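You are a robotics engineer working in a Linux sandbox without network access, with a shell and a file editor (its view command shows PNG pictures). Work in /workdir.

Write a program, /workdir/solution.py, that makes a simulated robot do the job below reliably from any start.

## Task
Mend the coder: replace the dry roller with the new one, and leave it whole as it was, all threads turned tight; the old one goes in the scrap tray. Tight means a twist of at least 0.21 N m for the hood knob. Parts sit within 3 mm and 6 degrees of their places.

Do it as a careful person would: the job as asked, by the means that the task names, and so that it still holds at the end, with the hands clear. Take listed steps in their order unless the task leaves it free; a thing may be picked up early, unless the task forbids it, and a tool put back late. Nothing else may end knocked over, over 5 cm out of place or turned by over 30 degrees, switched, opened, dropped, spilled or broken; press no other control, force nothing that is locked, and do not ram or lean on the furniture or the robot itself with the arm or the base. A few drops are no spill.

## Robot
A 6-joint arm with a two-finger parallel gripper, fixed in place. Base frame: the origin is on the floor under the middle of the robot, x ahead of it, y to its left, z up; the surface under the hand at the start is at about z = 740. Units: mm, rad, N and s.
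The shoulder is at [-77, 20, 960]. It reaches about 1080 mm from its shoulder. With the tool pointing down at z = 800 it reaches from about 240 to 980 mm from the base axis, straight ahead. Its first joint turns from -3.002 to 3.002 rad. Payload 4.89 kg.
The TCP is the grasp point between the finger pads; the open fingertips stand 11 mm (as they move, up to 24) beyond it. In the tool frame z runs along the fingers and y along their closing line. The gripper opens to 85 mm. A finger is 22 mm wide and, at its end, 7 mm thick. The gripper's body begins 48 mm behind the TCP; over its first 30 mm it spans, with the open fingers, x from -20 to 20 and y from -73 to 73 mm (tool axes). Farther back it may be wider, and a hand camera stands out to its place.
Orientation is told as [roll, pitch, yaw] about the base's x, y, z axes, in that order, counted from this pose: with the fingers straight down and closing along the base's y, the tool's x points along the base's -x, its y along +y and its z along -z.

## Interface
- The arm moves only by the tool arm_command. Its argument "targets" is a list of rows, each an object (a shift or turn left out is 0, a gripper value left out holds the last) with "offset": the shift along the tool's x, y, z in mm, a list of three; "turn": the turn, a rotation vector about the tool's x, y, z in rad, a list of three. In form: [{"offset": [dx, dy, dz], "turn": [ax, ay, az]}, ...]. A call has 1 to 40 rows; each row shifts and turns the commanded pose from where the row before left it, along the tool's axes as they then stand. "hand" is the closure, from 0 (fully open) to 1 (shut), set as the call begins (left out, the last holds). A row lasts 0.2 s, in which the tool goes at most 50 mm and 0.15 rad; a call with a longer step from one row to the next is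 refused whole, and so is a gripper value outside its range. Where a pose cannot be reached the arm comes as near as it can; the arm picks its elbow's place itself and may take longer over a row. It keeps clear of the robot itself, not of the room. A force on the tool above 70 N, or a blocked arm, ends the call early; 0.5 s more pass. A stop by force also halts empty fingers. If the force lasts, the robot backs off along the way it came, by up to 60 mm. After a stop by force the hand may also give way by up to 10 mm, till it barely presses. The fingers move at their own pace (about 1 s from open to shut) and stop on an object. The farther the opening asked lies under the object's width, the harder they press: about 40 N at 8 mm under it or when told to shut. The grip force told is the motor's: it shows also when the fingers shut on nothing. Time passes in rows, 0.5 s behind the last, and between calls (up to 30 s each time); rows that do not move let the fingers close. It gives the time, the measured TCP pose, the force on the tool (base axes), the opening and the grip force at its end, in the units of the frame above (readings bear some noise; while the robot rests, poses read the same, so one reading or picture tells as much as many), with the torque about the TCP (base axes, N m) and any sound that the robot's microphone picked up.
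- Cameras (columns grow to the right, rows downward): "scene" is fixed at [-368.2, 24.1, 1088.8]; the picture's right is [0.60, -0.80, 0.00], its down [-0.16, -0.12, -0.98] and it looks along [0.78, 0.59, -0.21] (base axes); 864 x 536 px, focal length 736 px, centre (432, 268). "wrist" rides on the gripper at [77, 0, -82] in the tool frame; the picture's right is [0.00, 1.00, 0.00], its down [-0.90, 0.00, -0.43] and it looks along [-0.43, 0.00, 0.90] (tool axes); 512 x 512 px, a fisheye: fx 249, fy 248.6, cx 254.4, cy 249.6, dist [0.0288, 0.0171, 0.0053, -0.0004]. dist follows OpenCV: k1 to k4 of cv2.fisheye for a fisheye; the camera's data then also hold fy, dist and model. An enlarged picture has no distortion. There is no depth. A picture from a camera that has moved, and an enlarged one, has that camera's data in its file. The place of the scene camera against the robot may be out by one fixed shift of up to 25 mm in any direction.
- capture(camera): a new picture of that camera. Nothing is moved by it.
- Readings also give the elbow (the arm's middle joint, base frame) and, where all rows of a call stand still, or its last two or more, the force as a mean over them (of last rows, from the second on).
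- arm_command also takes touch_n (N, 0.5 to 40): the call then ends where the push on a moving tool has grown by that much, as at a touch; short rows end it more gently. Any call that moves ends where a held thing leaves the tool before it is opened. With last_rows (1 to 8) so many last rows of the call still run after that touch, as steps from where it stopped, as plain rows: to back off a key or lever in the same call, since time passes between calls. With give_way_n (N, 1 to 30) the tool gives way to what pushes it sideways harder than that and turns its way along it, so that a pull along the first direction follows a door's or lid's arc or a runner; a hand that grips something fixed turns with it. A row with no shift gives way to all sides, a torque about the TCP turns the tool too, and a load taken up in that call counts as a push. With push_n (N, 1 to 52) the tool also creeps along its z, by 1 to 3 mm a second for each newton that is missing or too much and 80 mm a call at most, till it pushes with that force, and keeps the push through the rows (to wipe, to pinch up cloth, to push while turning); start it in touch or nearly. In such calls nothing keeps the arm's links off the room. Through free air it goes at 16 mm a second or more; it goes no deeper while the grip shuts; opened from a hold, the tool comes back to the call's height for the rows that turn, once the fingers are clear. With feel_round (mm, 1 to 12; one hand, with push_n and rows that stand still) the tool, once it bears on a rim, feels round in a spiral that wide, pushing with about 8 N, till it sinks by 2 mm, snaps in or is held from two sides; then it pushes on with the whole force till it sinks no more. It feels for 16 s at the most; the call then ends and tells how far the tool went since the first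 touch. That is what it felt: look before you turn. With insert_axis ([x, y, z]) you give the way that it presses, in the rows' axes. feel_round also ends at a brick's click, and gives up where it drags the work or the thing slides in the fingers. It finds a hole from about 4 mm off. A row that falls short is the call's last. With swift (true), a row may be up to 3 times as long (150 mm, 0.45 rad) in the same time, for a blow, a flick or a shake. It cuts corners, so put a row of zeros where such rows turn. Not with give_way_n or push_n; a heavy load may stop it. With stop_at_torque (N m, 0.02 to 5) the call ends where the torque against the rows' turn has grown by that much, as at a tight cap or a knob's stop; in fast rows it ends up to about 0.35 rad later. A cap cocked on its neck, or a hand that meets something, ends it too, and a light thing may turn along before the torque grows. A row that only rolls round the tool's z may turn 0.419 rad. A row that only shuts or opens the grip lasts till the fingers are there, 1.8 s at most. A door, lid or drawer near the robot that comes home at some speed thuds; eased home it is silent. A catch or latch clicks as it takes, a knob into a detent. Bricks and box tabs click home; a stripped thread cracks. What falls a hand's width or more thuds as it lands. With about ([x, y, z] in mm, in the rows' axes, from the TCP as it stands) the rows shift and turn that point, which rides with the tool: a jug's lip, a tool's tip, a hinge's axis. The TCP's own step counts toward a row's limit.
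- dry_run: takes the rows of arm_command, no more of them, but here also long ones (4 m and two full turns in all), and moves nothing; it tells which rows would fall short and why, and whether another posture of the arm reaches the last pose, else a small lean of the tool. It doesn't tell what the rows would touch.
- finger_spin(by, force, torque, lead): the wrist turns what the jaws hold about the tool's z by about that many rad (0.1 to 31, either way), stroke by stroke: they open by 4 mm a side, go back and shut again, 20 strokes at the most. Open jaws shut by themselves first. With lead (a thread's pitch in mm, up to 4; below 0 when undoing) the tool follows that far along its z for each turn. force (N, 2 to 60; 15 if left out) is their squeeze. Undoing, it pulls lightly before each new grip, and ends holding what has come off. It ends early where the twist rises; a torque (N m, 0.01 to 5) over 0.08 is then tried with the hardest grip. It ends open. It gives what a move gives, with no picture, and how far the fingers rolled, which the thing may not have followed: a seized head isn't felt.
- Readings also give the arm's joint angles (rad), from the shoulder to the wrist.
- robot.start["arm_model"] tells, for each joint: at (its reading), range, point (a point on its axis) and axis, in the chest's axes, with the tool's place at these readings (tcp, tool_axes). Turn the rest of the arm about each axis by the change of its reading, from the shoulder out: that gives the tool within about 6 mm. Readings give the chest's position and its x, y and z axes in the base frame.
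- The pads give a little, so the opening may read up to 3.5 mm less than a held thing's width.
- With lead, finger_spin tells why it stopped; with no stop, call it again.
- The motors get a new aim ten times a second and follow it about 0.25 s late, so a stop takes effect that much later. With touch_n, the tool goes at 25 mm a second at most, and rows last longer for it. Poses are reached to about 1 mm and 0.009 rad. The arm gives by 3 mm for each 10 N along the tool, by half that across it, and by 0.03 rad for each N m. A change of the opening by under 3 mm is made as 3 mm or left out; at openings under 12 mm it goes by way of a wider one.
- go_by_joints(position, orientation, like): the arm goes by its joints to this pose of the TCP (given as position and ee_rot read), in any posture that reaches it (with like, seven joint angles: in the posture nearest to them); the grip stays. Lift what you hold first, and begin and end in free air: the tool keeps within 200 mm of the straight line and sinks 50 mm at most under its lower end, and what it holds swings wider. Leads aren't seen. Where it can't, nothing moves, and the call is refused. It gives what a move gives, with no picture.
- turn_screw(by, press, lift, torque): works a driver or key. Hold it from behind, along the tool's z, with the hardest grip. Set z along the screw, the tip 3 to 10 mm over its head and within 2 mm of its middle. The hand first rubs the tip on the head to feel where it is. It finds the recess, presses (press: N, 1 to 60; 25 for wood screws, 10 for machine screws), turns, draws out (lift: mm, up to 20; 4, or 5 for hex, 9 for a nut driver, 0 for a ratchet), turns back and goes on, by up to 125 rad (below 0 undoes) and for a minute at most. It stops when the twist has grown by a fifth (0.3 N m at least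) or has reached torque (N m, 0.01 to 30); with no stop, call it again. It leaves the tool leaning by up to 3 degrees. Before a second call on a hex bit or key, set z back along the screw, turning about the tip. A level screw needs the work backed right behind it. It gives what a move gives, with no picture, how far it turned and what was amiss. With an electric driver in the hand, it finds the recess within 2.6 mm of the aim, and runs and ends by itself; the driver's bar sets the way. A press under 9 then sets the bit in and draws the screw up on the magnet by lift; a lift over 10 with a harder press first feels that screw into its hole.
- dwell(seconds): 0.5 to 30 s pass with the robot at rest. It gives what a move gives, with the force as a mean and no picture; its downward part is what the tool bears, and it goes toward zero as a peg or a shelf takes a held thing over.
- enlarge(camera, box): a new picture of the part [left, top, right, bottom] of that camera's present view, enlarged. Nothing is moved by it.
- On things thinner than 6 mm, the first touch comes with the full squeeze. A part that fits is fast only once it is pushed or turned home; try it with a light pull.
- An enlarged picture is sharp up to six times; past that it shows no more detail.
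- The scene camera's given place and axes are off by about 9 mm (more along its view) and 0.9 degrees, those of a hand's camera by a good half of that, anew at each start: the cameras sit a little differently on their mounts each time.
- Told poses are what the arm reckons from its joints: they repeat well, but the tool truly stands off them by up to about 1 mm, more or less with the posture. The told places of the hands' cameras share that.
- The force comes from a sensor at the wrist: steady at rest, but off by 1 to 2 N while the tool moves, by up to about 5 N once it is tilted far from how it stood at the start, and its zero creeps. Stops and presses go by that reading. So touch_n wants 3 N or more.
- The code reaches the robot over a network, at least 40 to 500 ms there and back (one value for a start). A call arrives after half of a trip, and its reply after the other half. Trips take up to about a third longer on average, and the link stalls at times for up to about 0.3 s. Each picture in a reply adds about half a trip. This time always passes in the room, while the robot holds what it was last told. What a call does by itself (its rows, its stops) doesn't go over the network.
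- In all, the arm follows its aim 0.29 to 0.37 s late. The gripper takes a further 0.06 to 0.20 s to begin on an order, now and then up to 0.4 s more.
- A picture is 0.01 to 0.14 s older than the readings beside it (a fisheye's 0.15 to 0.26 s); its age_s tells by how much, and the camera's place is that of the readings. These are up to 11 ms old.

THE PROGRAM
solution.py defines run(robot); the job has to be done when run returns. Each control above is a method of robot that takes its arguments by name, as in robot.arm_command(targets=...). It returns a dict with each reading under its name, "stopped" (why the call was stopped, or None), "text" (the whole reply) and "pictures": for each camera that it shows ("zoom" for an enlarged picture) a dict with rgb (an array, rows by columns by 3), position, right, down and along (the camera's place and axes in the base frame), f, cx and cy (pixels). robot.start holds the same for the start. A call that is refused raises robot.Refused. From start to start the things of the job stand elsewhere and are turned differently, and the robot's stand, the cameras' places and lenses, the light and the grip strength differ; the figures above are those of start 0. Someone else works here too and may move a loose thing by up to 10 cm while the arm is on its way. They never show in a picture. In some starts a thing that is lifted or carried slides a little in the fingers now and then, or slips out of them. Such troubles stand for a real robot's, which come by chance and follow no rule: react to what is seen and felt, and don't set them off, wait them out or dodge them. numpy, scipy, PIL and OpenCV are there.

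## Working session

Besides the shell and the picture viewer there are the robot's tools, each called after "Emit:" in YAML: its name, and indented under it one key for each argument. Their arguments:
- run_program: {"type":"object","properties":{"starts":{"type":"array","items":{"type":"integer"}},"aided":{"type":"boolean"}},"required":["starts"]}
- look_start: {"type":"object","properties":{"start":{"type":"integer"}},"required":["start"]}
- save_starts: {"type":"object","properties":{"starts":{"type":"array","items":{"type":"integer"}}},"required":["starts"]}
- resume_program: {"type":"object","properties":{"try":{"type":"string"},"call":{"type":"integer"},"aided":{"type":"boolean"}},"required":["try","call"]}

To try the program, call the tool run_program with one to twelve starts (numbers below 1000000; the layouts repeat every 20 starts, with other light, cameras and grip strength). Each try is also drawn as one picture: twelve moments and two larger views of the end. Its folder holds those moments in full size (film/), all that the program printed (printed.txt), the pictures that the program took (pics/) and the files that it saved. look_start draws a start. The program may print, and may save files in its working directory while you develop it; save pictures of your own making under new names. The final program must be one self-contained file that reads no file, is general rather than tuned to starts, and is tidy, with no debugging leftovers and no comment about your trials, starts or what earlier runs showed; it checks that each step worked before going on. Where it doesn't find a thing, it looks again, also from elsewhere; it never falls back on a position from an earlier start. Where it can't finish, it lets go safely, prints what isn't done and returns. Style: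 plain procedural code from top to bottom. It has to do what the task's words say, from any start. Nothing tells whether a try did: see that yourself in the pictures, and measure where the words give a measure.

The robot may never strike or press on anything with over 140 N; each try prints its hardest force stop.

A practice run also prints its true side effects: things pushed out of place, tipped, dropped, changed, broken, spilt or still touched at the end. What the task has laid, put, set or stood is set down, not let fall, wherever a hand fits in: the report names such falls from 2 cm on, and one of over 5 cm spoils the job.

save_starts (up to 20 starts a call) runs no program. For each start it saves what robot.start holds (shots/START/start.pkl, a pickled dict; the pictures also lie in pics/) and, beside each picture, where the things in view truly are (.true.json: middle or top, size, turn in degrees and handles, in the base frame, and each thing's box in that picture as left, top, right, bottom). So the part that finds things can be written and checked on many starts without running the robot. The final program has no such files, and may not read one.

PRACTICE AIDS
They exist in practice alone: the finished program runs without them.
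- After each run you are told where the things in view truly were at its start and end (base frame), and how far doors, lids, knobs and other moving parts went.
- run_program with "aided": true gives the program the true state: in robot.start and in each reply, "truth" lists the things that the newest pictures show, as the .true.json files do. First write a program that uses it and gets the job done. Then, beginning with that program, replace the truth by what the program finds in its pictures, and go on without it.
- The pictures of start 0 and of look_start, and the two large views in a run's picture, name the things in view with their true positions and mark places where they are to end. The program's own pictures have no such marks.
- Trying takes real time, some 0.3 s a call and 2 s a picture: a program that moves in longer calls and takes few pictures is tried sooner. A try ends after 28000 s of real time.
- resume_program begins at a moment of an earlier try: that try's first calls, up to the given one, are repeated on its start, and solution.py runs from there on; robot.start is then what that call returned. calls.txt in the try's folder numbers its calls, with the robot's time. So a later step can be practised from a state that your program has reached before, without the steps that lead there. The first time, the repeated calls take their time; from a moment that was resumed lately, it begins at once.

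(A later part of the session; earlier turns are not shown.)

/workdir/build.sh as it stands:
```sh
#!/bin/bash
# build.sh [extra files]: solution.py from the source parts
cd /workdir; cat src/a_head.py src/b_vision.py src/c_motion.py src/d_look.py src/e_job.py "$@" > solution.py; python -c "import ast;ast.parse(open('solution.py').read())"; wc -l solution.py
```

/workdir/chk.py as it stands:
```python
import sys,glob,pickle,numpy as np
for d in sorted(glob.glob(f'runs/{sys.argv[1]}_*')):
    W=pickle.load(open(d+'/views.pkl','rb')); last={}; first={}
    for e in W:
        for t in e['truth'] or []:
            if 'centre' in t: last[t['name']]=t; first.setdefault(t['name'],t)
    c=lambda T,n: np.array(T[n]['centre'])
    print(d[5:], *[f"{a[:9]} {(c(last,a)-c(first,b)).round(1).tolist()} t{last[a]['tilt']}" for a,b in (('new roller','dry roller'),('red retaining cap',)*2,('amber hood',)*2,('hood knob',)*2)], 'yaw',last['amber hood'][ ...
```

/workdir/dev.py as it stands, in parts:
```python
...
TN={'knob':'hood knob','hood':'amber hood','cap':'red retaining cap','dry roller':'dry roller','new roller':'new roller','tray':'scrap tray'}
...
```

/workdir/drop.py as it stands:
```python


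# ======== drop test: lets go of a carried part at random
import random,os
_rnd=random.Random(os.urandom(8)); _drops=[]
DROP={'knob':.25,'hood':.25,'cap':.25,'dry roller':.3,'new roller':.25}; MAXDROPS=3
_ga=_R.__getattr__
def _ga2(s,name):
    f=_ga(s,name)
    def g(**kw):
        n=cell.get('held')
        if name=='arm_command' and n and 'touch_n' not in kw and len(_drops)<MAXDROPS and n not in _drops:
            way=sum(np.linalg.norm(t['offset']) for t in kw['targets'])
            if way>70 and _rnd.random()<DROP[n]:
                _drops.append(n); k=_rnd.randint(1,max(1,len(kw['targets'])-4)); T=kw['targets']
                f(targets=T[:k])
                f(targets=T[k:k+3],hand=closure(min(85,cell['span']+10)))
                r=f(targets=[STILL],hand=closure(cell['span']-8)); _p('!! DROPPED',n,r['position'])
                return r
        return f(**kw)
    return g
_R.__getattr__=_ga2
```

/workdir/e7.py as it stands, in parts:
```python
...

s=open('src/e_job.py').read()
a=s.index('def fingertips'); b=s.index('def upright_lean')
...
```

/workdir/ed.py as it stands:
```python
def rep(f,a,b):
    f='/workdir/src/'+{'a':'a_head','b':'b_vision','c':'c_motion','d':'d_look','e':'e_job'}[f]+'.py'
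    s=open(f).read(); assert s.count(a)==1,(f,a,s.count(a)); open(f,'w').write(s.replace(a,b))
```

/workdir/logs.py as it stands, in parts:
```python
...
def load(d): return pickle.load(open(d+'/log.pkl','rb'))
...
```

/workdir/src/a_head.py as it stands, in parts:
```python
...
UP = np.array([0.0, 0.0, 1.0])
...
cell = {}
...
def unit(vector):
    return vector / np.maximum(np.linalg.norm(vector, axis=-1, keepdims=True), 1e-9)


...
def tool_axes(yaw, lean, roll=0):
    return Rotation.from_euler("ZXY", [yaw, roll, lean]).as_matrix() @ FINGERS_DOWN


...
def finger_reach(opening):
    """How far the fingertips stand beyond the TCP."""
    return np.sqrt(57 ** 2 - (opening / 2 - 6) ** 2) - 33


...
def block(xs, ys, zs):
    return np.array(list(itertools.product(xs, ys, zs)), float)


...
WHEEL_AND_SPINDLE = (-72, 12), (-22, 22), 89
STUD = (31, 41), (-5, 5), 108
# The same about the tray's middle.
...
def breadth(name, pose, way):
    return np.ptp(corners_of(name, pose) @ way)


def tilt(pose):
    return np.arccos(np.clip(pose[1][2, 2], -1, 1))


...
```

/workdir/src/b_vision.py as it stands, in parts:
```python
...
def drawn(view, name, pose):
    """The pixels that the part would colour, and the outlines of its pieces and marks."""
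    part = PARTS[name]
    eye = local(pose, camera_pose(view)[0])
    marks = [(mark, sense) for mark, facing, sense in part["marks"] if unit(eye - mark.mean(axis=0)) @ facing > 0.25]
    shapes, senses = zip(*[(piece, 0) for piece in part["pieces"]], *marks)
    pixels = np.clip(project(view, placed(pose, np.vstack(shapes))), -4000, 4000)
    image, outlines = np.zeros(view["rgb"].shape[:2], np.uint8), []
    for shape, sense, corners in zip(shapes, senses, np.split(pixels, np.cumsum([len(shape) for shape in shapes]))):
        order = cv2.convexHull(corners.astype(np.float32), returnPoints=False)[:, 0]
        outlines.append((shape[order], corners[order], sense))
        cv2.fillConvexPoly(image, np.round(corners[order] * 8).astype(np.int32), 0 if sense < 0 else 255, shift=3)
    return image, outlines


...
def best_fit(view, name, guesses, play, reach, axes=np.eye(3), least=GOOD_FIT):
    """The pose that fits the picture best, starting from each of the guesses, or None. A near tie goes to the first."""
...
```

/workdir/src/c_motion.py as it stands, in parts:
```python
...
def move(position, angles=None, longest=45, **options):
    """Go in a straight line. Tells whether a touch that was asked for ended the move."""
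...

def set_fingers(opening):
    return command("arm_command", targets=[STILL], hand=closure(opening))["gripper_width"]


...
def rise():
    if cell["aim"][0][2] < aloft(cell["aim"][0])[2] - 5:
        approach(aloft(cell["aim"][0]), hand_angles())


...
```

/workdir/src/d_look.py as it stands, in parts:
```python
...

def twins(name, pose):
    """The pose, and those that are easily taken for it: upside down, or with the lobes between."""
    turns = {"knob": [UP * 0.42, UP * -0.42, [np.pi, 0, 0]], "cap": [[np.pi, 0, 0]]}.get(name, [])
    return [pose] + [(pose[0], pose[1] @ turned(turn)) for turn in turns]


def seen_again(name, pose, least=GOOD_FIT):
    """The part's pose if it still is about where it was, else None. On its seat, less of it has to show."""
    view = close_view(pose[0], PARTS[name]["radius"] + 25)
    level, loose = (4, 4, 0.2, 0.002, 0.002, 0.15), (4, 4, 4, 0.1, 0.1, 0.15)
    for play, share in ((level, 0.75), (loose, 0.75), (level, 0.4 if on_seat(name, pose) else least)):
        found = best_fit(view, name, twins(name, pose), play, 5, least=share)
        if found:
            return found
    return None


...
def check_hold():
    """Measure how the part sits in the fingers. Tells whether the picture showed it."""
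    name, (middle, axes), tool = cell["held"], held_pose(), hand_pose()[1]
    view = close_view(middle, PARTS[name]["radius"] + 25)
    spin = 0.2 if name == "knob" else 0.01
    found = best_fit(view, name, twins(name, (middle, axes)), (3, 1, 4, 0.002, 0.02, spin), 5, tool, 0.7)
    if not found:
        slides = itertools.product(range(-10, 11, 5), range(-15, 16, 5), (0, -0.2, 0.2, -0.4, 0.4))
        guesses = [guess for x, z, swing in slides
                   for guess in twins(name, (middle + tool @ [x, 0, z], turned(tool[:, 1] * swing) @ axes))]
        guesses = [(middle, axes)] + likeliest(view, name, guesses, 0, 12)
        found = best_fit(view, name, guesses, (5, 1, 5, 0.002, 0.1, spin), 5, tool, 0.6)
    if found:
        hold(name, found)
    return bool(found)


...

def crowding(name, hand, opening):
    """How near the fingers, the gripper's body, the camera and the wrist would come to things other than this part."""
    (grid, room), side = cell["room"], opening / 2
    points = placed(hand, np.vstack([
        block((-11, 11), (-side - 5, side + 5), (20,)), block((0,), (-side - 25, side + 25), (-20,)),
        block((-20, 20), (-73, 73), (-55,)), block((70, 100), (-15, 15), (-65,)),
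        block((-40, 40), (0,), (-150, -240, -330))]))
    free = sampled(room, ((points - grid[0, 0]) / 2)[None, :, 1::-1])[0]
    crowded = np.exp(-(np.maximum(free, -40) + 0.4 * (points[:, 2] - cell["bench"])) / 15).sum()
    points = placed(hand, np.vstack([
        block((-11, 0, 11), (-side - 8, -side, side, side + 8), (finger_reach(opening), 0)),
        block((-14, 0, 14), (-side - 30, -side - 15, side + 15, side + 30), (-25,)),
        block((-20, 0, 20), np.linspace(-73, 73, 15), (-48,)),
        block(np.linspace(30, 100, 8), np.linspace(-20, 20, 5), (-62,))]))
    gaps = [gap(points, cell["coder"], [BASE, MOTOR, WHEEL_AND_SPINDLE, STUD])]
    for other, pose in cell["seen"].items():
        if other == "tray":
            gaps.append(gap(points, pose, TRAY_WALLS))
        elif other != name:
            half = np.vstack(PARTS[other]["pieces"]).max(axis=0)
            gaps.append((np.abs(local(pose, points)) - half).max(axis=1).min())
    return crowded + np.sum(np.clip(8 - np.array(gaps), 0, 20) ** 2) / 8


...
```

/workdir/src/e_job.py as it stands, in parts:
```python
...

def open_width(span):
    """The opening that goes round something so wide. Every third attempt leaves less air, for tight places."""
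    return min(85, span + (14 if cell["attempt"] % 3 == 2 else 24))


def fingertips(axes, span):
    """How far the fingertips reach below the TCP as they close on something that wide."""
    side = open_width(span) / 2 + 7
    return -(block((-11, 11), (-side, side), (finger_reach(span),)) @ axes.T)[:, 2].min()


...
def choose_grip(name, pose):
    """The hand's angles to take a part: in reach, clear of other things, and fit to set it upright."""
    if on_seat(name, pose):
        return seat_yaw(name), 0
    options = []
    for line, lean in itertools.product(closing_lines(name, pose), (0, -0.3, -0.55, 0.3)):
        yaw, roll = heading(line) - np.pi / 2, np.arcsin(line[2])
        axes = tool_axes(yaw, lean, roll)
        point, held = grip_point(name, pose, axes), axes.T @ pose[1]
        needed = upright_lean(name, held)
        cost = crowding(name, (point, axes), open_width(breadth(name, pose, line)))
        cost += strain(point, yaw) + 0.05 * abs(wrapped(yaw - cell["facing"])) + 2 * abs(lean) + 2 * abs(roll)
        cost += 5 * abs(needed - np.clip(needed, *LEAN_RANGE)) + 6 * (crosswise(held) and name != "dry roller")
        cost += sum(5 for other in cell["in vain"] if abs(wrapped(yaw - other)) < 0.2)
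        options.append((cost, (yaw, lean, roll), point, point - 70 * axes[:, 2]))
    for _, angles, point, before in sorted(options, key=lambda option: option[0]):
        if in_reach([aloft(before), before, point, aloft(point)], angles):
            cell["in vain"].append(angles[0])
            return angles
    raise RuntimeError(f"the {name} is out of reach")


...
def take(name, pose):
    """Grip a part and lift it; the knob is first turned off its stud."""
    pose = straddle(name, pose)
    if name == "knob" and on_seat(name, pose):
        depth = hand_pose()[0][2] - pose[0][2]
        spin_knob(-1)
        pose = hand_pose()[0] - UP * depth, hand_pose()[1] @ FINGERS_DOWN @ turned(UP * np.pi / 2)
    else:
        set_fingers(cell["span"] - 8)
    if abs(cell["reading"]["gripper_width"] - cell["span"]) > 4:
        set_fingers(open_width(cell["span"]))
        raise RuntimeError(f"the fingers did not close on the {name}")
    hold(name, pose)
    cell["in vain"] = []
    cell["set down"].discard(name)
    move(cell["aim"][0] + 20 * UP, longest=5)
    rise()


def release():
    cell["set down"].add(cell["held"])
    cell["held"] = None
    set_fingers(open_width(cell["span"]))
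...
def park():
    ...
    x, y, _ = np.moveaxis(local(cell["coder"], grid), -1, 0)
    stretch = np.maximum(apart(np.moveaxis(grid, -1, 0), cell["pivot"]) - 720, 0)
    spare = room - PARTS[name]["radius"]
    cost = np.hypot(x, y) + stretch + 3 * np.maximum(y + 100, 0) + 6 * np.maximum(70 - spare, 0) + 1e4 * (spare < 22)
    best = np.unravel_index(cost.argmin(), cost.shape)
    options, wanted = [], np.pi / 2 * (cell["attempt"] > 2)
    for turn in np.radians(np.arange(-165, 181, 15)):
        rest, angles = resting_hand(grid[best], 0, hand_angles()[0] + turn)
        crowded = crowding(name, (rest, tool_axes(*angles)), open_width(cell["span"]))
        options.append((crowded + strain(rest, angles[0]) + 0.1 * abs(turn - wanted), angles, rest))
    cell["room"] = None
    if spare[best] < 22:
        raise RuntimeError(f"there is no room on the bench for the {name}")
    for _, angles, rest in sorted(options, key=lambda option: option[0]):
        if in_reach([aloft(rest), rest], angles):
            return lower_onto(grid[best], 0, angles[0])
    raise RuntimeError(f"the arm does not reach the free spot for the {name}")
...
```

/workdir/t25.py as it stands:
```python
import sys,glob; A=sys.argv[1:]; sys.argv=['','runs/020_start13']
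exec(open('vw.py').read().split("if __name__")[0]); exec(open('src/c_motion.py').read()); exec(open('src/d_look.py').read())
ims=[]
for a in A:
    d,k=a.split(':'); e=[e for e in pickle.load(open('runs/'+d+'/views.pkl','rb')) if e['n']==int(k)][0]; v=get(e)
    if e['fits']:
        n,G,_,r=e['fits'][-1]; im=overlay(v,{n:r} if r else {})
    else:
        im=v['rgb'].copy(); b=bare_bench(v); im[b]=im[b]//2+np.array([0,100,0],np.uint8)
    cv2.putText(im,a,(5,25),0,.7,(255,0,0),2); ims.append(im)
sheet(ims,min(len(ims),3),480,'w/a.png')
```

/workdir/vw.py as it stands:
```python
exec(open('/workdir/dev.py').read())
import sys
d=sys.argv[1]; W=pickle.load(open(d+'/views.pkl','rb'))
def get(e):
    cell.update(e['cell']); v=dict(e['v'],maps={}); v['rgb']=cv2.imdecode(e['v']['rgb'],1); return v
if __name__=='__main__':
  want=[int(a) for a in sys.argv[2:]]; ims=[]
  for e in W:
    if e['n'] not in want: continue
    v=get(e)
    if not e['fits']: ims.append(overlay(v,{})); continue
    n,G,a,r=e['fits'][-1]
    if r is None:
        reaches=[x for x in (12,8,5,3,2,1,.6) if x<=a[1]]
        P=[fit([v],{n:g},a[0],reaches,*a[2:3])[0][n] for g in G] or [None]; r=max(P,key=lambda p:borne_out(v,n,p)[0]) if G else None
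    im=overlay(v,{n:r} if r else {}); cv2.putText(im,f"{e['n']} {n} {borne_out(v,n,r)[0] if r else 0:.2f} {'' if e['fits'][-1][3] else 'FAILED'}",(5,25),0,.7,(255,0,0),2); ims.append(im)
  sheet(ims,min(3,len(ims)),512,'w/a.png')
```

View /workdir/w/a.png

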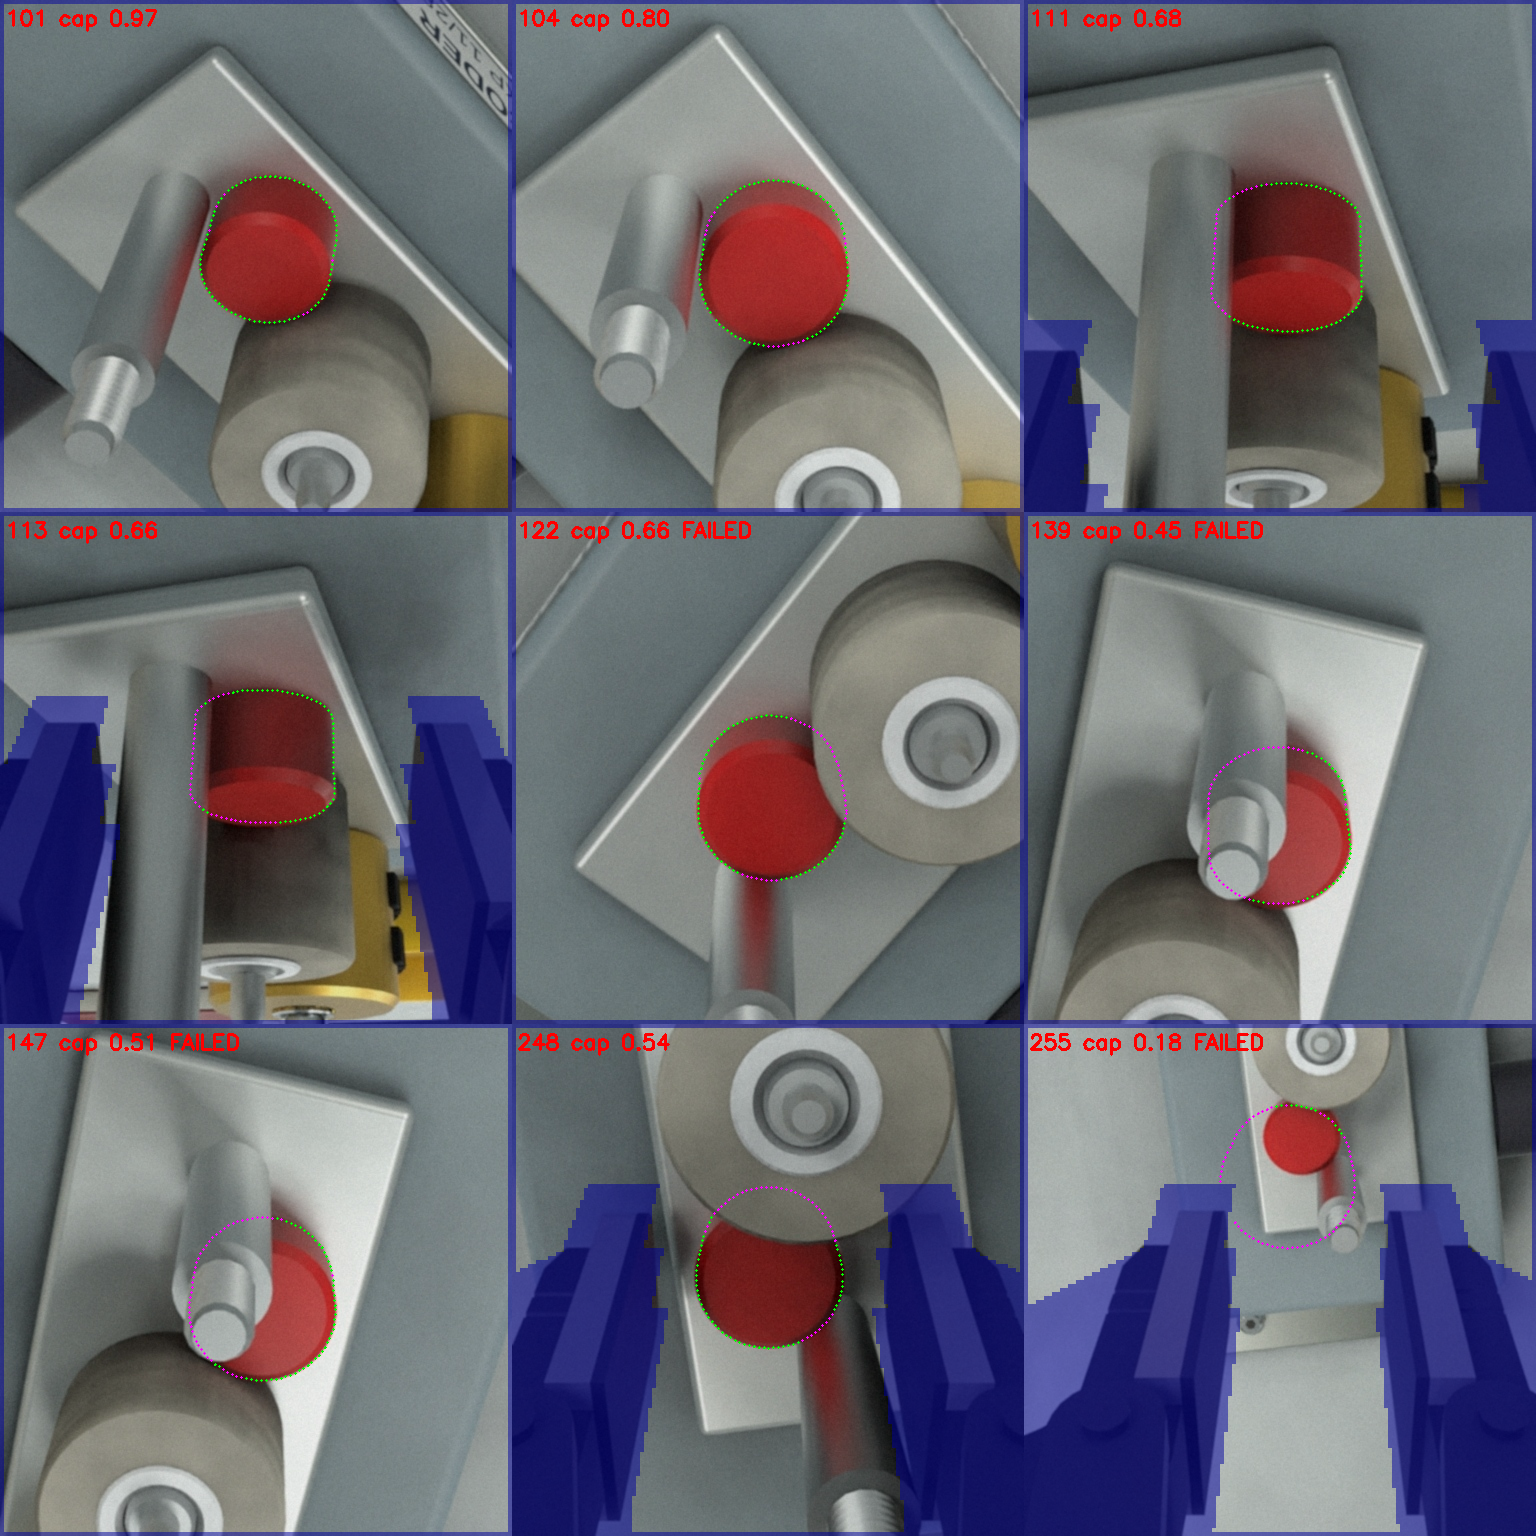

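```bash
cd /workdir; python - <<'E'
import re,glob
from collections import Counter
c=Counter(); n=0
for f in sorted(glob.glob('runs/0[123]*/log.txt')):
    L=open(f).read().split('\n'); n+=1
    for i,l in enumerate(L):
        m=re.match(r'!! (\w+) the (.*) slipped',l)
        if m and not L[i-1].startswith('!!'): c[m[2]]+=1
print(n,c)
E
grep "coder \[" runs/031_start94/log.txt; awk '/DROPPED cap/{f=1} f' runs/031_start94/log.txt | sed "s/truth.*red retai/ TRUE/; s/), (.*//" | grep -v "patches\|capture\|put_on\|^locate\|!! seat\|^seat\|enlarge\|   fit\|dry_run" | awk '/arm_command/ && !/TOUCH|heard|feel|stopped|left|reach/ {next} {print}' | cut -c1-150 | awk '/hold/{h=$0;next} {if(h)print h; h=""; print}' | head -90
```

```text
118 Counter({'hood': 8, 'new roller': 2, 'cap': 1, 'knob': 1})
   coder [ 671.  -434.9  740.1][-89.5   0.    0. ] [ 3.38  3.09  8.03 -0.01  0.01  0.  ]
!! DROPPED cap [671.5, -428.1, 925.0]
take cap [ 593.5 -468.1  747.1][-32.2 180.  -31.1]
   choose_grip -> [-0.65,-0.55,0.00]
   hold True [-0.   0.5 23.3] lean -31.4
park
   hold True [ 0.   0.6 23.5] lean -31.4
lower_onto [ 563.1  -508.4   740.12] 0 1.71
   hold True [ 1.2  0.1 22.9] lean 148.6
      277 arm_command {'touch_n': 4} t 658.5 [561.1, -489.4, 790.8] [-0.002, 0.969, 1.709] F [-0.1, 3.36, 0.61] T [-0.38, -0.1, -0.13] w 21.6 j7 -2.74
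   hold True [ 0.7 -0.2 23.8] lean -31.4
!! lower_onto something is in the way of the cap
!! park something is in the way of the cap
park
   hold True [ 0.6  0.4 23.8] lean -31.3
lower_onto [ 380.1  -360.    740.12] 0 -1.01
   hold True [-0.7  0.6 24.3] lean -32.2
      292 arm_command {'touch_n': 4} t 688.9 [371.9, -349.0, 768.6] [0.0, -0.55, -1.007] F [1.2, 1.5, -0.3] T [-0.27, 0.01, -0.11] w 21.6 j7 -0.148 ['
   hold True [-0.4  0.3 24.2] lean -32.7
take cap [ 378.1 -359.7  747.1][ 62.3 180.   84.9]
   choose_grip -> [-1.04,-0.55,0.00]
   hold True [-1.1  0.3 24.5] lean -32.2
park
   hold True [-1.1  0.4 24.3] lean -32.5
lower_onto [ 389.7  -352.6   740.12] 0 -0.78
   hold True [-0.8  0.9 23.4] lean -32.5
      322 arm_command {'touch_n': 4} t 740.0 [380.3, -344.3, 767.5] [-0.004, -0.552, -0.775] F [1.0, 0.8, 1.1] T [-0.11, 0.07, -0.08] w 21.6 j7 -0.401
   hold True [-0.9  0.4 23.4] lean -32.9
take cap [ 389.5 -352.8  747.1][-64.6 180.  -56.6]
   choose_grip -> [-0.78,-0.55,0.00]
   hold True [ 0.4  0.2 23.7] lean -31.5
park
   hold True [ 0.5  0.1 23.6] lean -31.6
lower_onto [ 387.7  -353.7   740.12] 0 -0.78
   hold True [-0.2  0.4 24.7] lean -31.8
      352 arm_command {'touch_n': 4} t 790.6 [379.2, -344.8, 768.9] [0.007, -0.55, -0.784] F [1.5, 1.1, 1.3] T [-0.21, 0.08, -0.12] w 21.6 j7 -0.401 [
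   hold True [-0.9  0.2 25.7] lean -32.6
take cap [ 388.3 -353.   747.1][-101.6  180.   -93.3]
   choose_grip -> [-0.78,-0.55,0.00]
   hold True [-0.6  0.5 23.6] lean -31.5
park
   hold True [-0.6  0.5 23.8] lean -31.4
lower_onto [ 389.2  -353.    740.12] 0 -0.77
   hold True [-1.6  0.5 24.7] lean -32.0
      382 arm_command {'touch_n': 4} t 844.2 [378.1, -343.5, 767.9] [0.0, -0.544, -0.769] F [0.8, 0.7, 0.2] T [-0.15, 0.01, -0.08] w 21.6 j7 -0.414 ['
   hold True [-1.9  0.5 24.6] lean -32.4
take cap [ 387.8 -353.   747.1][-117.2  180.  -108.1]
   choose_grip -> [-0.91,-0.55,0.00]
   hold True [-1.1  0.6 24.6] lean -31.9
park
   hold True [-0.9  0.7 24.2] lean -32.1
lower_onto [ 389.   -351.7   740.12] 0 0.66
   hold True [-0.3 -0.1 23.8] lean -32.3
      412 arm_command {'touch_n': 4} t 896.1 [378.7, -359.8, 767.5] [-0.002, -0.548, 0.661] F [-0.6, -1.1, 1.7] T [0.07, 0.02, 0.06] w 22.1 j7 -2.112 
   hold True [-0.4  0.1 23.8] lean -32.8
take cap [ 387.2 -353.7  747.1][ -83.7  180.  -161.9]
   choose_grip -> [-0.91,-0.55,0.00]
   hold True [ 3.9  0.7 15.8] lean 140.5
park
   hold True [ 3.8  0.8 15.9] lean 140.7
lower_onto [ 388.7  -352.8   740.12] 0 -1.43
   hold True [ 5.9  0.6 14.9] lean 141.4
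      442 arm_command {'touch_n': 4} t 952.8 [390.1, -368.6, 777.6] [0.005, 1.0, -1.426] F [-2.7, -1.0, 1.3] T [-0.12, -0.2, -0.34] w 22.1 j7 0.117 ['
   hold True [ 5.9  0.3 15.1] lean 141.6
!! lower_onto something is in the way of the cap
!! park something is in the way of the cap
park
   hold True [ 3.9  0.  16.2] lean 141.3
lower_onto [ 564.3  -605.9   740.12] 0 -2.35
      460 arm_command {} t 972.9 [573.2, -548.9, 970.0] [0.005, 0.628, -1.478] F [-2.5, -0.6, 1.3] T [-0.08, -0.26, -0.21] w 22.1 j7 0.332 ['out of re
!! lower_onto the arm stopped short (None)
!! park the arm stopped short (None)
park
   hold True [ 4.3 -0.3 15.7] lean 141.6
lower_onto [ 556.7  -597.7   740.12] 0 2.74
   hold True [ 5.1 -0.8 16.3] lean 142.0
      472 arm_command {'touch_n': 4} t 999.1 [541.9, -592.1, 799.6] [0.005, 1.002, 2.742] F [1.6, 0.4, 0.5] T [-0.01, 0.1, -0.11] w 22.1 j7 2.569 ['st
   hold True [ 5.3 -1.2 16.7] lean 142.2
!! lower_onto something is in the way of the cap
!! park something is in the way of the cap
park
   hold True [ 4.7 -0.6 15. ] lean 142.3
lower_onto [ 557.8  -617.2   740.12] 0 -2.20
   hold True [ 5.1 -0.5 16.4] lean 142.6
      487 arm_command {'touch_n': 4} t 1028.6 [548.2, -631.9, 763.9] [0.0, 0.999, -2.205] F [-1.3, -2.2, 1.8] T [0.02, 0.02, 0.05] w 22.1 j7 0.611 ['s
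   hold True [ 4.2 -0.4 17.9] lean 142.4
take cap [ 567.2 -621.7  751.1][52.5 90.   0. ]
   choose_grip -> [-2.22,0,-0.00]
   hold True [ 0.2  0.5 19.2] lean 89.7
park
   hold True [ 0.1  0.5 19.2] lean 89.4
```

```bash
cd /workdir; awk '/DROPPED cap/{f=1} f' runs/031_start94/log.txt | grep "   fit .* cap" | sed -n '4,9p' | cut -c1-150; awk '/DROPPED cap/{f=1} f' runs/031_start94/log.txt | grep -B2 "hold True \[ 3.9  0.7\|hold True \[ 5.9  0.6\|hold True \[-0.   0.5 23.3" | sed "s/truth.*red retai/ TRUE/; s/), (.*//" | cut -c1-150
```

```text
   fit 255 cap 16 from [ 593.4 -468.9  747.1][ -0. 180.   0.] -> [ 593.6 -468.9  747.1][-28.2 180.  -28. ] 0.97 0.2s
   fit 258 cap 2 from [ 593.6 -468.9  747.1][-28.2 180.  -28. ] -> [ 593.5 -468.1  747.1][-32.2 180.  -31.1] 0.94 0.0s
   fit 263 cap 2 from [ 593.5 -468.1  747.1][-32.2 180.  -31.1] -> [ 593.8 -468.1  747.2][-33. 180. -33.] 1.00 0.1s
   fit 265 cap 2 from [ 593.5 -468.1  747.1][-32.2 180.  -31.1] -> [ 593.8 -468.   747.2][-30.1 180.  -29.8] 0.96 0.2s
   fit 267 cap 2 from [ 593.5 -468.1  747.1][-32.2 180.  -31.1] -> [ 594.5 -468.6  747.2][-34.9 180.  -33.8] 0.82 0.0s
   fit 272 cap 2 from [ 593.3 -467.8  904.3][ 46.9 179.9  48. ] -> [ 593.1 -467.1  905.3][178.9   0.2   0. ] 0.86 0.0s
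      272 enlarge [177, 220, 313, 357]  TRUE', [592.0, -467.0, 904.0], 133.0, 180
   fit 272 cap 2 from [ 593.3 -467.8  904.3][ 46.9 179.9  48. ] -> [ 593.1 -467.1  905.3][178.9   0.2   0. ] 0.86 0.0s
   hold True [-0.   0.5 23.3] lean -31.4
--
   fit 435 cap 2 from [ 387.3 -354.2  904.1][-141.3  179.8  140.5] -> None  0.1s
   fit 435 cap 13 from [ 387.3 -354.2  904.1][-141.3  179.8  140.5] -> [ 382.5 -347.4  909.2][129.7 171.8  51.5] 0.79 0.2s
   hold True [ 3.9  0.7 15.8] lean 140.5
--
      441 enlarge [171, 216, 321, 365]  TRUE', [388.0, -348.0, 774.0], -172.0, 91
   fit 441 cap 2 from [ 388.9 -353.   783.5][98.1 83.9 49.7] -> [ 388.7 -352.9  783.9][98.1 84.1 49.7] 0.83 0.0s
   hold True [ 5.9  0.6 14.9] lean 141.4
```

```bash
cd /workdir; python t25.py 031_start94:265 031_start94:267 031_start94:272 031_start94:435 031_start94:441 031_start94:291; sed -n '/^      43[0-4] /p' runs/031_start94/log.txt | cut -c1-200; sed -n '/^      26[6-9] /p' runs/031_start94/log.txt | cut -c1-200
```

```text
      430 enlarge [177, 221, 314, 358] truth [('new rolle', [670.0, -428.0, 798.0], 176.0, 0), ('amber hoo', [461.0, -481.0, 770.0], -75.0, 180), ('red retai', [387.0, -353.0, 747.0], -144.0, 180), ('
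      431 arm_command {'hand': 0.84} t 930.8 [378.9, -343.4, 767.8] [-0.005, -0.545, -0.905] F [0.7, 1.28, -0.87] T [-0.25, 0.0, -0.09] w 22.1 j7 -0.244 
      432 arm_command {} t 933.2 [379.0, -343.5, 788.0] [-0.005, -0.545, -0.905] F [0.56, 0.96, -1.45] T [-0.19, -0.03, -0.07] w 22.1 j7 -0.244 
      434 arm_command {} t 936.4 [379.0, -343.9, 924.8] [-0.005, -0.545, -0.905] F [0.8, 1.19, -1.47] T [-0.21, 0.0, -0.1] w 22.1 j7 -0.244 
      266 arm_command {'touch_n': 4} t 635.3 [583.2, -460.5, 767.9] [0.002, -0.552, -0.647] F [0.85, 0.63, -0.24] T [-0.1, 0.01, -0.06] w 36.4 j7 -0.283 
      267 enlarge [177, 220, 313, 357] truth [('new rolle', [670.0, -428.0, 798.0], 176.0, 0), ('amber hoo', [461.0, -481.0, 770.0], -75.0, 180), ('red retai', [592.0, -467.0, 747.0], 133.0, 180), ('h
      268 arm_command {'hand': 0.84} t 638.4 [583.2, -460.5, 768.0] [0.002, -0.552, -0.647] F [0.65, 0.8, -0.23] T [-0.11, 0.01, -0.07] w 21.6 j7 -0.283 
      269 arm_command {} t 640.8 [583.3, -460.4, 787.9] [0.002, -0.552, -0.647] F [1.58, 0.31, -1.21] T [-0.11, 0.06, -0.09] w 21.6 j7 -0.283 
```

View /workdir/w/a.png

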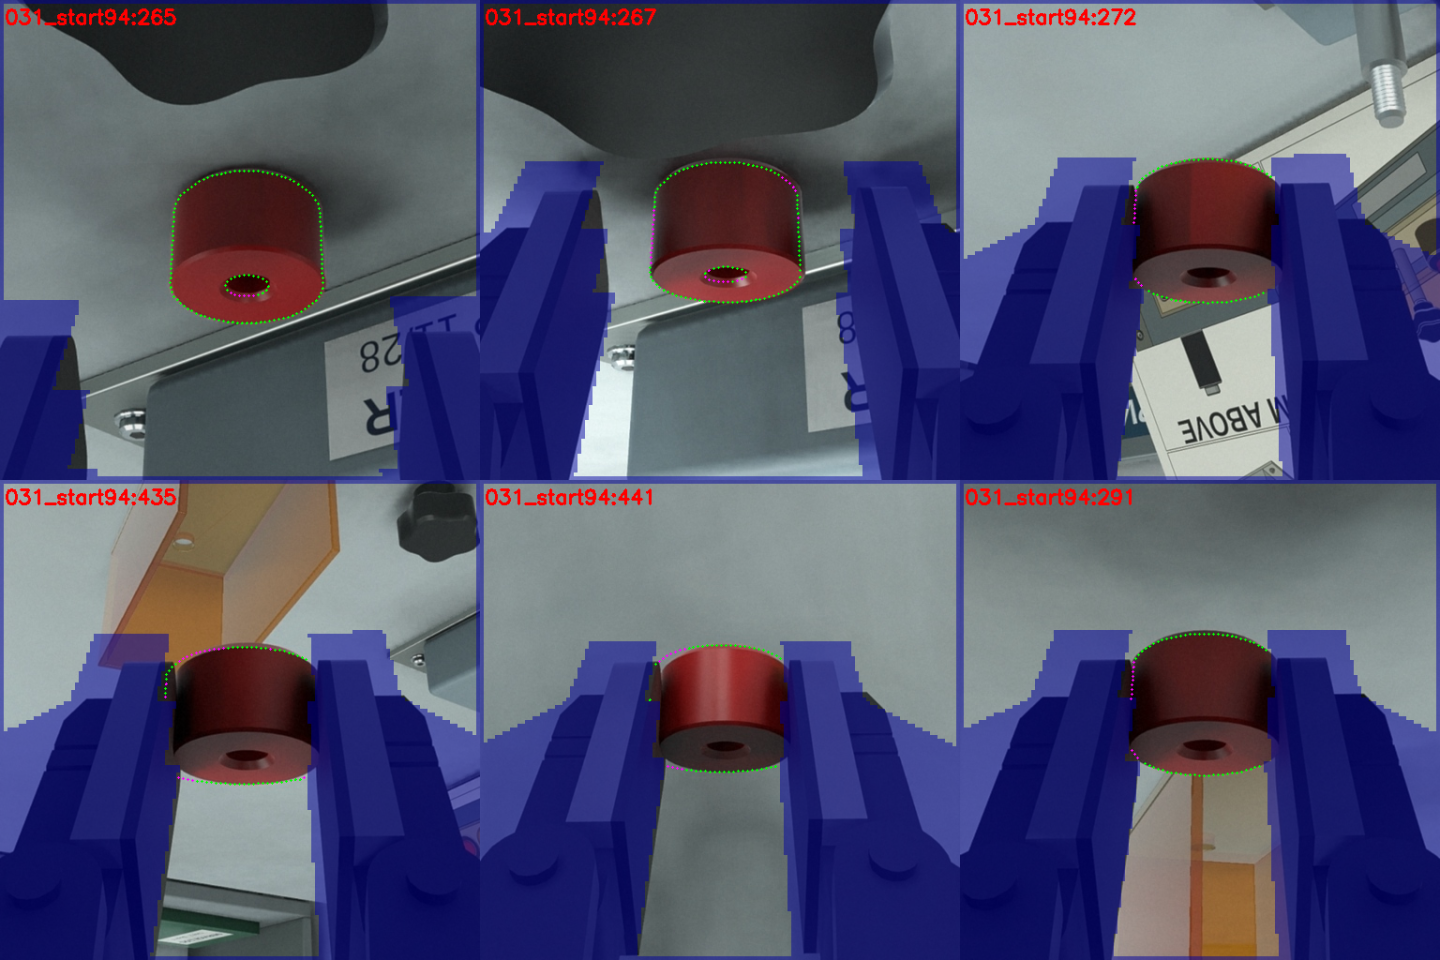

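```bash
cd /workdir; python - <<'E'
from ed import rep
rep('d','''def twins(name, pose):
    """The pose, and those that are easily taken for it: upside down, or with the lobes between."""
    turns = {"knob": [UP * 0.42, UP * -0.42, [np.pi, 0, 0]], "cap": [[np.pi, 0, 0]]}.get(name, [])
''','''def twins(view, name, pose):
    """The pose, and those that are easily taken for it: with the lobes between, or upside down if a face shows."""
    turns = [UP * 0.42, UP * -0.42] if name == "knob" else []
    if name in ("knob", "cap") and abs(unit(pose[0] - view["position"]) @ pose[1][:, 2]) > 0.5:
        turns.append([np.pi, 0, 0])
''')
rep('d','best_fit(view, name, twins(name, pose), play','best_fit(view, name, twins(view, name, pose), play')
rep('d','twins(name, (middle, axes)), (3','twins(view, name, (middle, axes)), (3')
rep('d','in twins(name, (middle + tool','in twins(view, name, (middle + tool')
rep('b','@ facing > 0.25]','@ facing > 0.4]')
rep('d','''        block((-11, 0, 11), (-side - 8, -side, side, side + 8), (finger_reach(opening), 0)),
''','''        block((-11, 0, 11), (-side - 8, -side, -span / 2 - 3, span / 2 + 3, side, side + 8), (finger_reach(span), 0)),
''')
rep('d','''        block((-20, 0, 20), np.linspace(-73, 73, 15), (-48,)),
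''','''        block((-20, 0, 20), np.linspace(-73, 73, 15), (-48,)), block((-40, 40), (-40, 0, 40), (-80, -110, -140, -170)),
''')
rep('d','''def crowding(name, hand, opening):''','''def crowding(name, hand, span):''')
rep('d','''cell["room"], opening / 2''','''cell["room"], open_width(span) / 2''')
rep('e','''crowding(name, (point, axes), open_width(breadth(name, pose, line)))''','''crowding(name, (point, axes), breadth(name, pose, line))''')
rep('e','''tool_axes(*angles)), open_width(cell["span"]))''','''tool_axes(*angles)), cell["span"])''')
rep('a','STUD = (31, 41), (-5, 5), 108','STUD = (30, 42), (-6, 6), 108')
s=open('src/e_job.py').read(); a=s.index('def open_width'); b=s.index('def fingertips'); f=s[a:b]
rep('e',f,''); rep('c','def set_fingers',f+'def set_fingers')
rep('e','''    cell["in vain"] = []
    cell["set down"].discard(name)
    move(cell["aim"][0] + 20 * UP, longest=5)
    rise()
''','''    cell["set down"].discard(name)
    if move(cell["aim"][0] + 20 * UP, longest=5, touch_n=38):
        cell["held"], cell["seen"][name] = None, pose
        set_fingers(open_width(cell["span"]))
        raise RuntimeError(f"the {name} is stuck")
    cell["in vain"] = []
    rise()
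''')
E
awk 'length>120{print FILENAME":"FNR": "$0}' src/*.py; cat > t41.py <<'E'
import sys,glob; A=sys.argv[1:]; sys.argv=['','runs/020_start13']
exec(open('vw.py').read().split("if __name__")[0]); exec(open('src/c_motion.py').read()); exec(open('src/d_look.py').read())
from collections import Counter
C=Counter()
for d in sorted(glob.glob('runs/027_*')+glob.glob('runs/03[01]_*')):
    for e in pickle.load(open(d+'/views.pkl','rb')):
        if not e['cell'].get('coder') or not e['truth'] or not e['fits']: continue
        n,G,args,r=e['fits'][0]
        if n not in('cap','knob') or len(G)>4: continue
        t=[t for t in e['truth'] if t['name']==TN[n] and 'centre' in t]
        if not t or t[0]['tilt']<5 or np.linalg.norm(G[0][0]-t[0]['centre'])>5: continue
        if abs(np.degrees(tilt(G[0]))-t[0]['tilt'])>15: continue
        v=get(e); p=best_fit(v,n,twins(v,n,G[0]),*args[:3],least=.7)
        ok=lambda p: 'none' if p is None else 'flip' if p[1][:,2]@G[0][1][:,2]<0 else 'ok'
        C[n,'held' if e['cell']['held'] else 'free',ok(r),ok(p)]+=1
        if ok(p)=='flip': print(d,e['n'],n,t[0]['tilt'],round(np.degrees(tilt(G[0]))))
for k in sorted(C): print(k,C[k])
E
python t41.py
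```

```text
Traceback (most recent call last):
  File "/workdir/t41.py", line 11, in <module>
    if not t or t[0]['tilt']<5 or np.linalg.norm(G[0][0]-t[0]['centre'])>5: continue
                                                 ~^^^
IndexError: list index out of range
```

```bash
cd /workdir; sed -i "s/or len(G)>4: continue/or not 0<len(G)<=4: continue/" t41.py; python t41.py
```

```text
runs/027_start50 131 knob 180 180
runs/027_start53 275 cap 90 90
('cap', 'free', 'flip', 'flip') 1
('cap', 'free', 'none', 'none') 1
('cap', 'free', 'none', 'ok') 2
('cap', 'free', 'ok', 'ok') 38
('cap', 'held', 'flip', 'ok') 7
('cap', 'held', 'none', 'none') 1
('cap', 'held', 'ok', 'ok') 23
('knob', 'free', 'none', 'none') 23
('knob', 'free', 'none', 'ok') 15
('knob', 'free', 'ok', 'ok') 69
('knob', 'held', 'flip', 'flip') 1
('knob', 'held', 'none', 'none') 2
('knob', 'held', 'none', 'ok') 1
('knob', 'held', 'ok', 'none') 1
('knob', 'held', 'ok', 'ok') 108
```

```bash
cd /workdir; ./build.sh harness.py drop.py
```

```text
1342 solution.py
```

Emit:
run_program:
  starts: [96,97]
  aided: true

```text
start 96: the program ran to its end; ended at 985 s after 434 calls; force stops 0; side effects: none; picture: runs/032_start96/film.png
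truly, at the start (base frame, mm): new roller middle [374.0, -456.0, 756.0], turned -72.0 degrees; amber hood middle [620.0, -484.0, 806.0], turned -90.0 degrees; hood knob middle [620.0, -520.0, 848.0], turned -90.0 degrees; scrap tray top [643.0, -192.0, 744.0], turned -80.0 degrees
truly, at the end (base frame, mm): amber hood middle [620.0, -484.0, 806.0], turned -90.0 degrees; hood knob middle [620.0, -520.0, 848.0], turned -56.0 degrees; dry roller middle [642.0, -193.0, 760.0], turned 11.0 degrees; scrap tray top [643.0, -192.0, 744.0], turned -80.0 degrees; leaflet middle [871.0, -453.0, 873.0], turned -89.0 degrees; scrap tray middle [643.0, -192.0, 755.0], turned -80.0 degrees
Trying again: the hood slipped out of the fingers.
Trying again: the new roller does not lie as it did.
Trying again: the cap slipped out of the fingers.
Trying again: the cap slipped out of the fingers.
Trying again: the cap needs a new grip.
Trying again: the cap needs a new grip.
The coder is mended.

start 97: the program ran to its end; ended at 952 s after 530 calls; force stops 0; side effects: none; picture: runs/032_start97/film.png
truly, at the start (base frame, mm): new roller middle [602.0, 819.0, 756.0], turned 71.0 degrees; amber hood middle [334.0, 770.0, 806.0], turned 0.0 degrees; hood knob middle [370.0, 770.0, 848.0], turned 0.0 degrees; scrap tray top [102.0, 815.0, 744.0], turned -8.0 degrees
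truly, at the end (base frame, mm): amber hood middle [334.0, 770.0, 806.0], turned 0.0 degrees; hood knob middle [370.0, 770.0, 848.0], turned 78.0 degrees; dry roller middle [102.0, 815.0, 760.0], turned -99.0 degrees; scrap tray top [102.0, 815.0, 744.0], turned -8.0 degrees; leaflet middle [410.0, 1021.0, 873.0], turned -2.0 degrees; scrap tray middle [102.0, 815.0, 755.0], turned -8.0 degrees
Trying again: the dry roller slipped out of the fingers.
Trying again: the new roller needs a new grip.
Trying again: the cap slipped out of the fingers.
Trying again: the cap needs a new grip.
Trying again: the hood slipped out of the fingers.
The coder is mended.
```

```bash
cd /workdir; python chk.py 032; grep -n 'new roller needs' -B22 runs/032_start97/log.txt | head -24 | sed "s/truth.*new rolle/ TRUE/; s/), (.*//" | cut -c1-200; grep -h "touch_n': 38" runs/032*/log.txt | cut -c1-200 | head -12
```

```text
032_start96 new rolle [0.0, 0.0, 0.0] t0 red retai [0.0, 0.0, 0.0] t0 amber hoo [0.0, 0.0, 0.0] t0 hood knob [0.0, 0.0, 0.0] t0 yaw 0.0
032_start97 new rolle [0.0, 0.0, 0.0] t0 red retai [0.0, 0.0, 0.0] t0 amber hoo [0.0, 0.0, 0.0] t0 hood knob [0.0, 0.0, 0.0] t0 yaw 0.0
375-      278 dry_run short
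376-      279 dry_run short
377-      280 dry_run short
378-   choose_grip -> [-4.45,-0.55,-0.00]
379-      282 arm_command {'hand': 0.29} t 436.7 [613.8, 776.9, 925.4] [0.0, -0.55, 1.833] F [0.65, 1.91, -1.11] T [-0.14, 0.06, 0.08] w 60.5 j7 -1.082 
380-      283 arm_command {'touch_n': 4} t 441.6 [613.6, 776.9, 830.1] [0.0, -0.55, 1.833] F [0.99, 1.47, -1.11] T [-0.11, 0.11, 0.1] w 60.5 j7 -1.082 
381-      284 enlarge [196, 190, 312, 306]  TRUE', [602.0, 819.0, 756.0], 71.0, 0
382-   fit 284 new roller 1 from [602.3 820.6 756.3][-0.8  0.   0. ] -> [601.1 820.6 756.4][-1.3  0.   0. ] 0.92 0.1s
383-      285 arm_command {'touch_n': 4} t 444.4 [609.2, 794.2, 800.0] [0.0, -0.55, 1.833] F [1.05, 1.57, -0.87] T [-0.13, 0.09, 0.09] w 60.5 j7 -1.061 
384-      286 enlarge [185, 204, 323, 342]  TRUE', [602.0, 819.0, 756.0], 71.0, 0
385-   fit 286 new roller 1 from [602.3 820.6 756.3][-0.8  0.   0. ] -> [601.  820.1 756.4][-1.1  0.   0. ] 0.90 0.1s
386-      287 arm_command {'touch_n': 4} t 447.1 [604.2, 811.4, 770.8] [0.0, -0.55, 1.833] F [0.95, 1.47, -1.15] T [-0.11, 0.07, 0.08] w 60.5 j7 -1.042 
387-      288 enlarge [168, 223, 338, 393]  TRUE', [602.0, 819.0, 756.0], 71.0, 0
388-   fit 288 new roller 1 from [602.3 820.6 756.3][-0.8  0.   0. ] -> None  0.1s
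389-   fit 288 new roller 1 from [602.3 820.6 756.3][-0.8  0.   0. ] -> [602.  817.9 757.4][-73.2   1.6  73.1] 0.98 0.1s
390-      289 arm_command {'hand': 0.67} t 449.5 [604.3, 811.3, 771.0] [0.0, -0.55, 1.833] F [0.86, 1.46, -0.95] T [-0.15, 0.08, 0.1] w 35.9 j7 -1.042 
391-      290 arm_command {'touch_n': 38} t 451.6 [604.4, 811.5, 790.8] [0.0, -0.55, 1.833] F [1.03, 1.43, -1.57] T [-0.1, 0.14, 0.11] w 35.9 j7 -1.042 
392-      292 arm_command {} t 454.0 [604.5, 811.9, 925.0] [0.0, -0.55, 1.833] F [1.05, 1.02, -1.52] T [-0.03, 0.14, 0.1] w 35.9 j7 -1.042 
393-seat new roller
394-      293 enlarge [168, 223, 338, 393]  TRUE', [602.0, 820.0, 910.0], 71.0, 0
395-   fit 293 new roller 1 from [602.5 821.2 910.3][-0.8  0.   0. ] -> [602.2 819.4 911.7][-0.8  0.2  0.6] 0.94 0.1s
396-   hold True [ 0.2  0.3 15.5] lean -30.9
397:!! seating_pose the new roller needs a new grip
398:!! seat the new roller needs a new grip
      37 arm_command {'touch_n': 38} t 236.5 [619.5, -520.6, 900.4] [-0.017, -0.005, 1.724] F [-0.33, 0.33, -0.71] T [-0.03, -0.09, -0.01] w 32.9 j7 -2.656 
      63 arm_command {'touch_n': 38} t 273.2 [619.1, -485.7, 837.2] [0.002, -0.002, -1.569] F [-0.28, 0.31, -1.37] T [-0.01, -0.03, -0.01] w 56.1 j7 0.672 
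      93 arm_command {'touch_n': 38} t 344.0 [619.4, -484.4, 839.2] [-0.004, 0.002, 1.574] F [-0.13, 0.23, -1.27] T [-0.03, -0.01, 0.0] w 56.1 j7 -2.471 
      119 arm_command {'touch_n': 38} t 381.6 [619.6, -479.0, 861.0] [-0.002, -0.003, -1.571] F [-0.41, 0.41, -0.42] T [-0.11, -0.08, 0.0] w 22.0 j7 0.681 ['heard: pop']
      153 arm_command {'touch_n': 38} t 429.4 [619.8, -478.4, 834.7] [0.0, 0.0, -1.571] F [-0.37, 0.9, -0.52] T [-0.12, -0.06, 0.0] w 36.0 j7 0.681 
      209 arm_command {'touch_n': 38} t 492.2 [342.2, -497.8, 793.5] [-0.002, 0.0, 0.0] F [-0.31, 0.56, -0.69] T [-0.06, -0.04, -0.01] w 36.0 j7 -1.292 
      239 arm_command {'touch_n': 38} t 532.8 [484.7, -415.2, 785.2] [0.002, 0.0, -0.529] F [-0.32, 0.74, -0.51] T [-0.1, -0.07, -0.01] w 22.0 j7 -0.473 
      264 arm_command {'touch_n': 38} t 562.9 [472.0, -389.3, 787.2] [0.0, -0.553, 1.049] F [0.74, -0.48, -0.85] T [0.15, 0.09, 0.09] w 13.6 j7 -2.313 ['stopped in row 7: the held thing left the tool;
      284 arm_command {'touch_n': 38} t 593.0 [464.1, -394.7, 787.6] [0.002, -0.544, 1.309] F [0.28, -0.32, -0.81] T [0.11, 0.04, 0.03] w 22.0 j7 -2.541 
      314 arm_command {'touch_n': 38} t 649.0 [416.4, -428.2, 787.9] [0.004, -0.547, -2.36] F [-1.4, 1.09, -0.7] T [-0.21, -0.17, 0.1] w 21.7 j7 1.447 
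      344 arm_command {'touch_n': 38} t 692.0 [484.2, -414.0, 785.9] [-0.005, 0.002, -0.391] F [-0.01, 0.89, -0.52] T [-0.09, 0.01, -0.01] w 21.7 j7 -0.609 
      376 arm_command {'touch_n': 38} t 738.2 [428.5, -288.3, 802.8] [0.002, 0.002, -1.572] F [-0.37, 0.81, -1.49] T [-0.1, -0.04, -0.01] w 56.1 j7 0.618 
```

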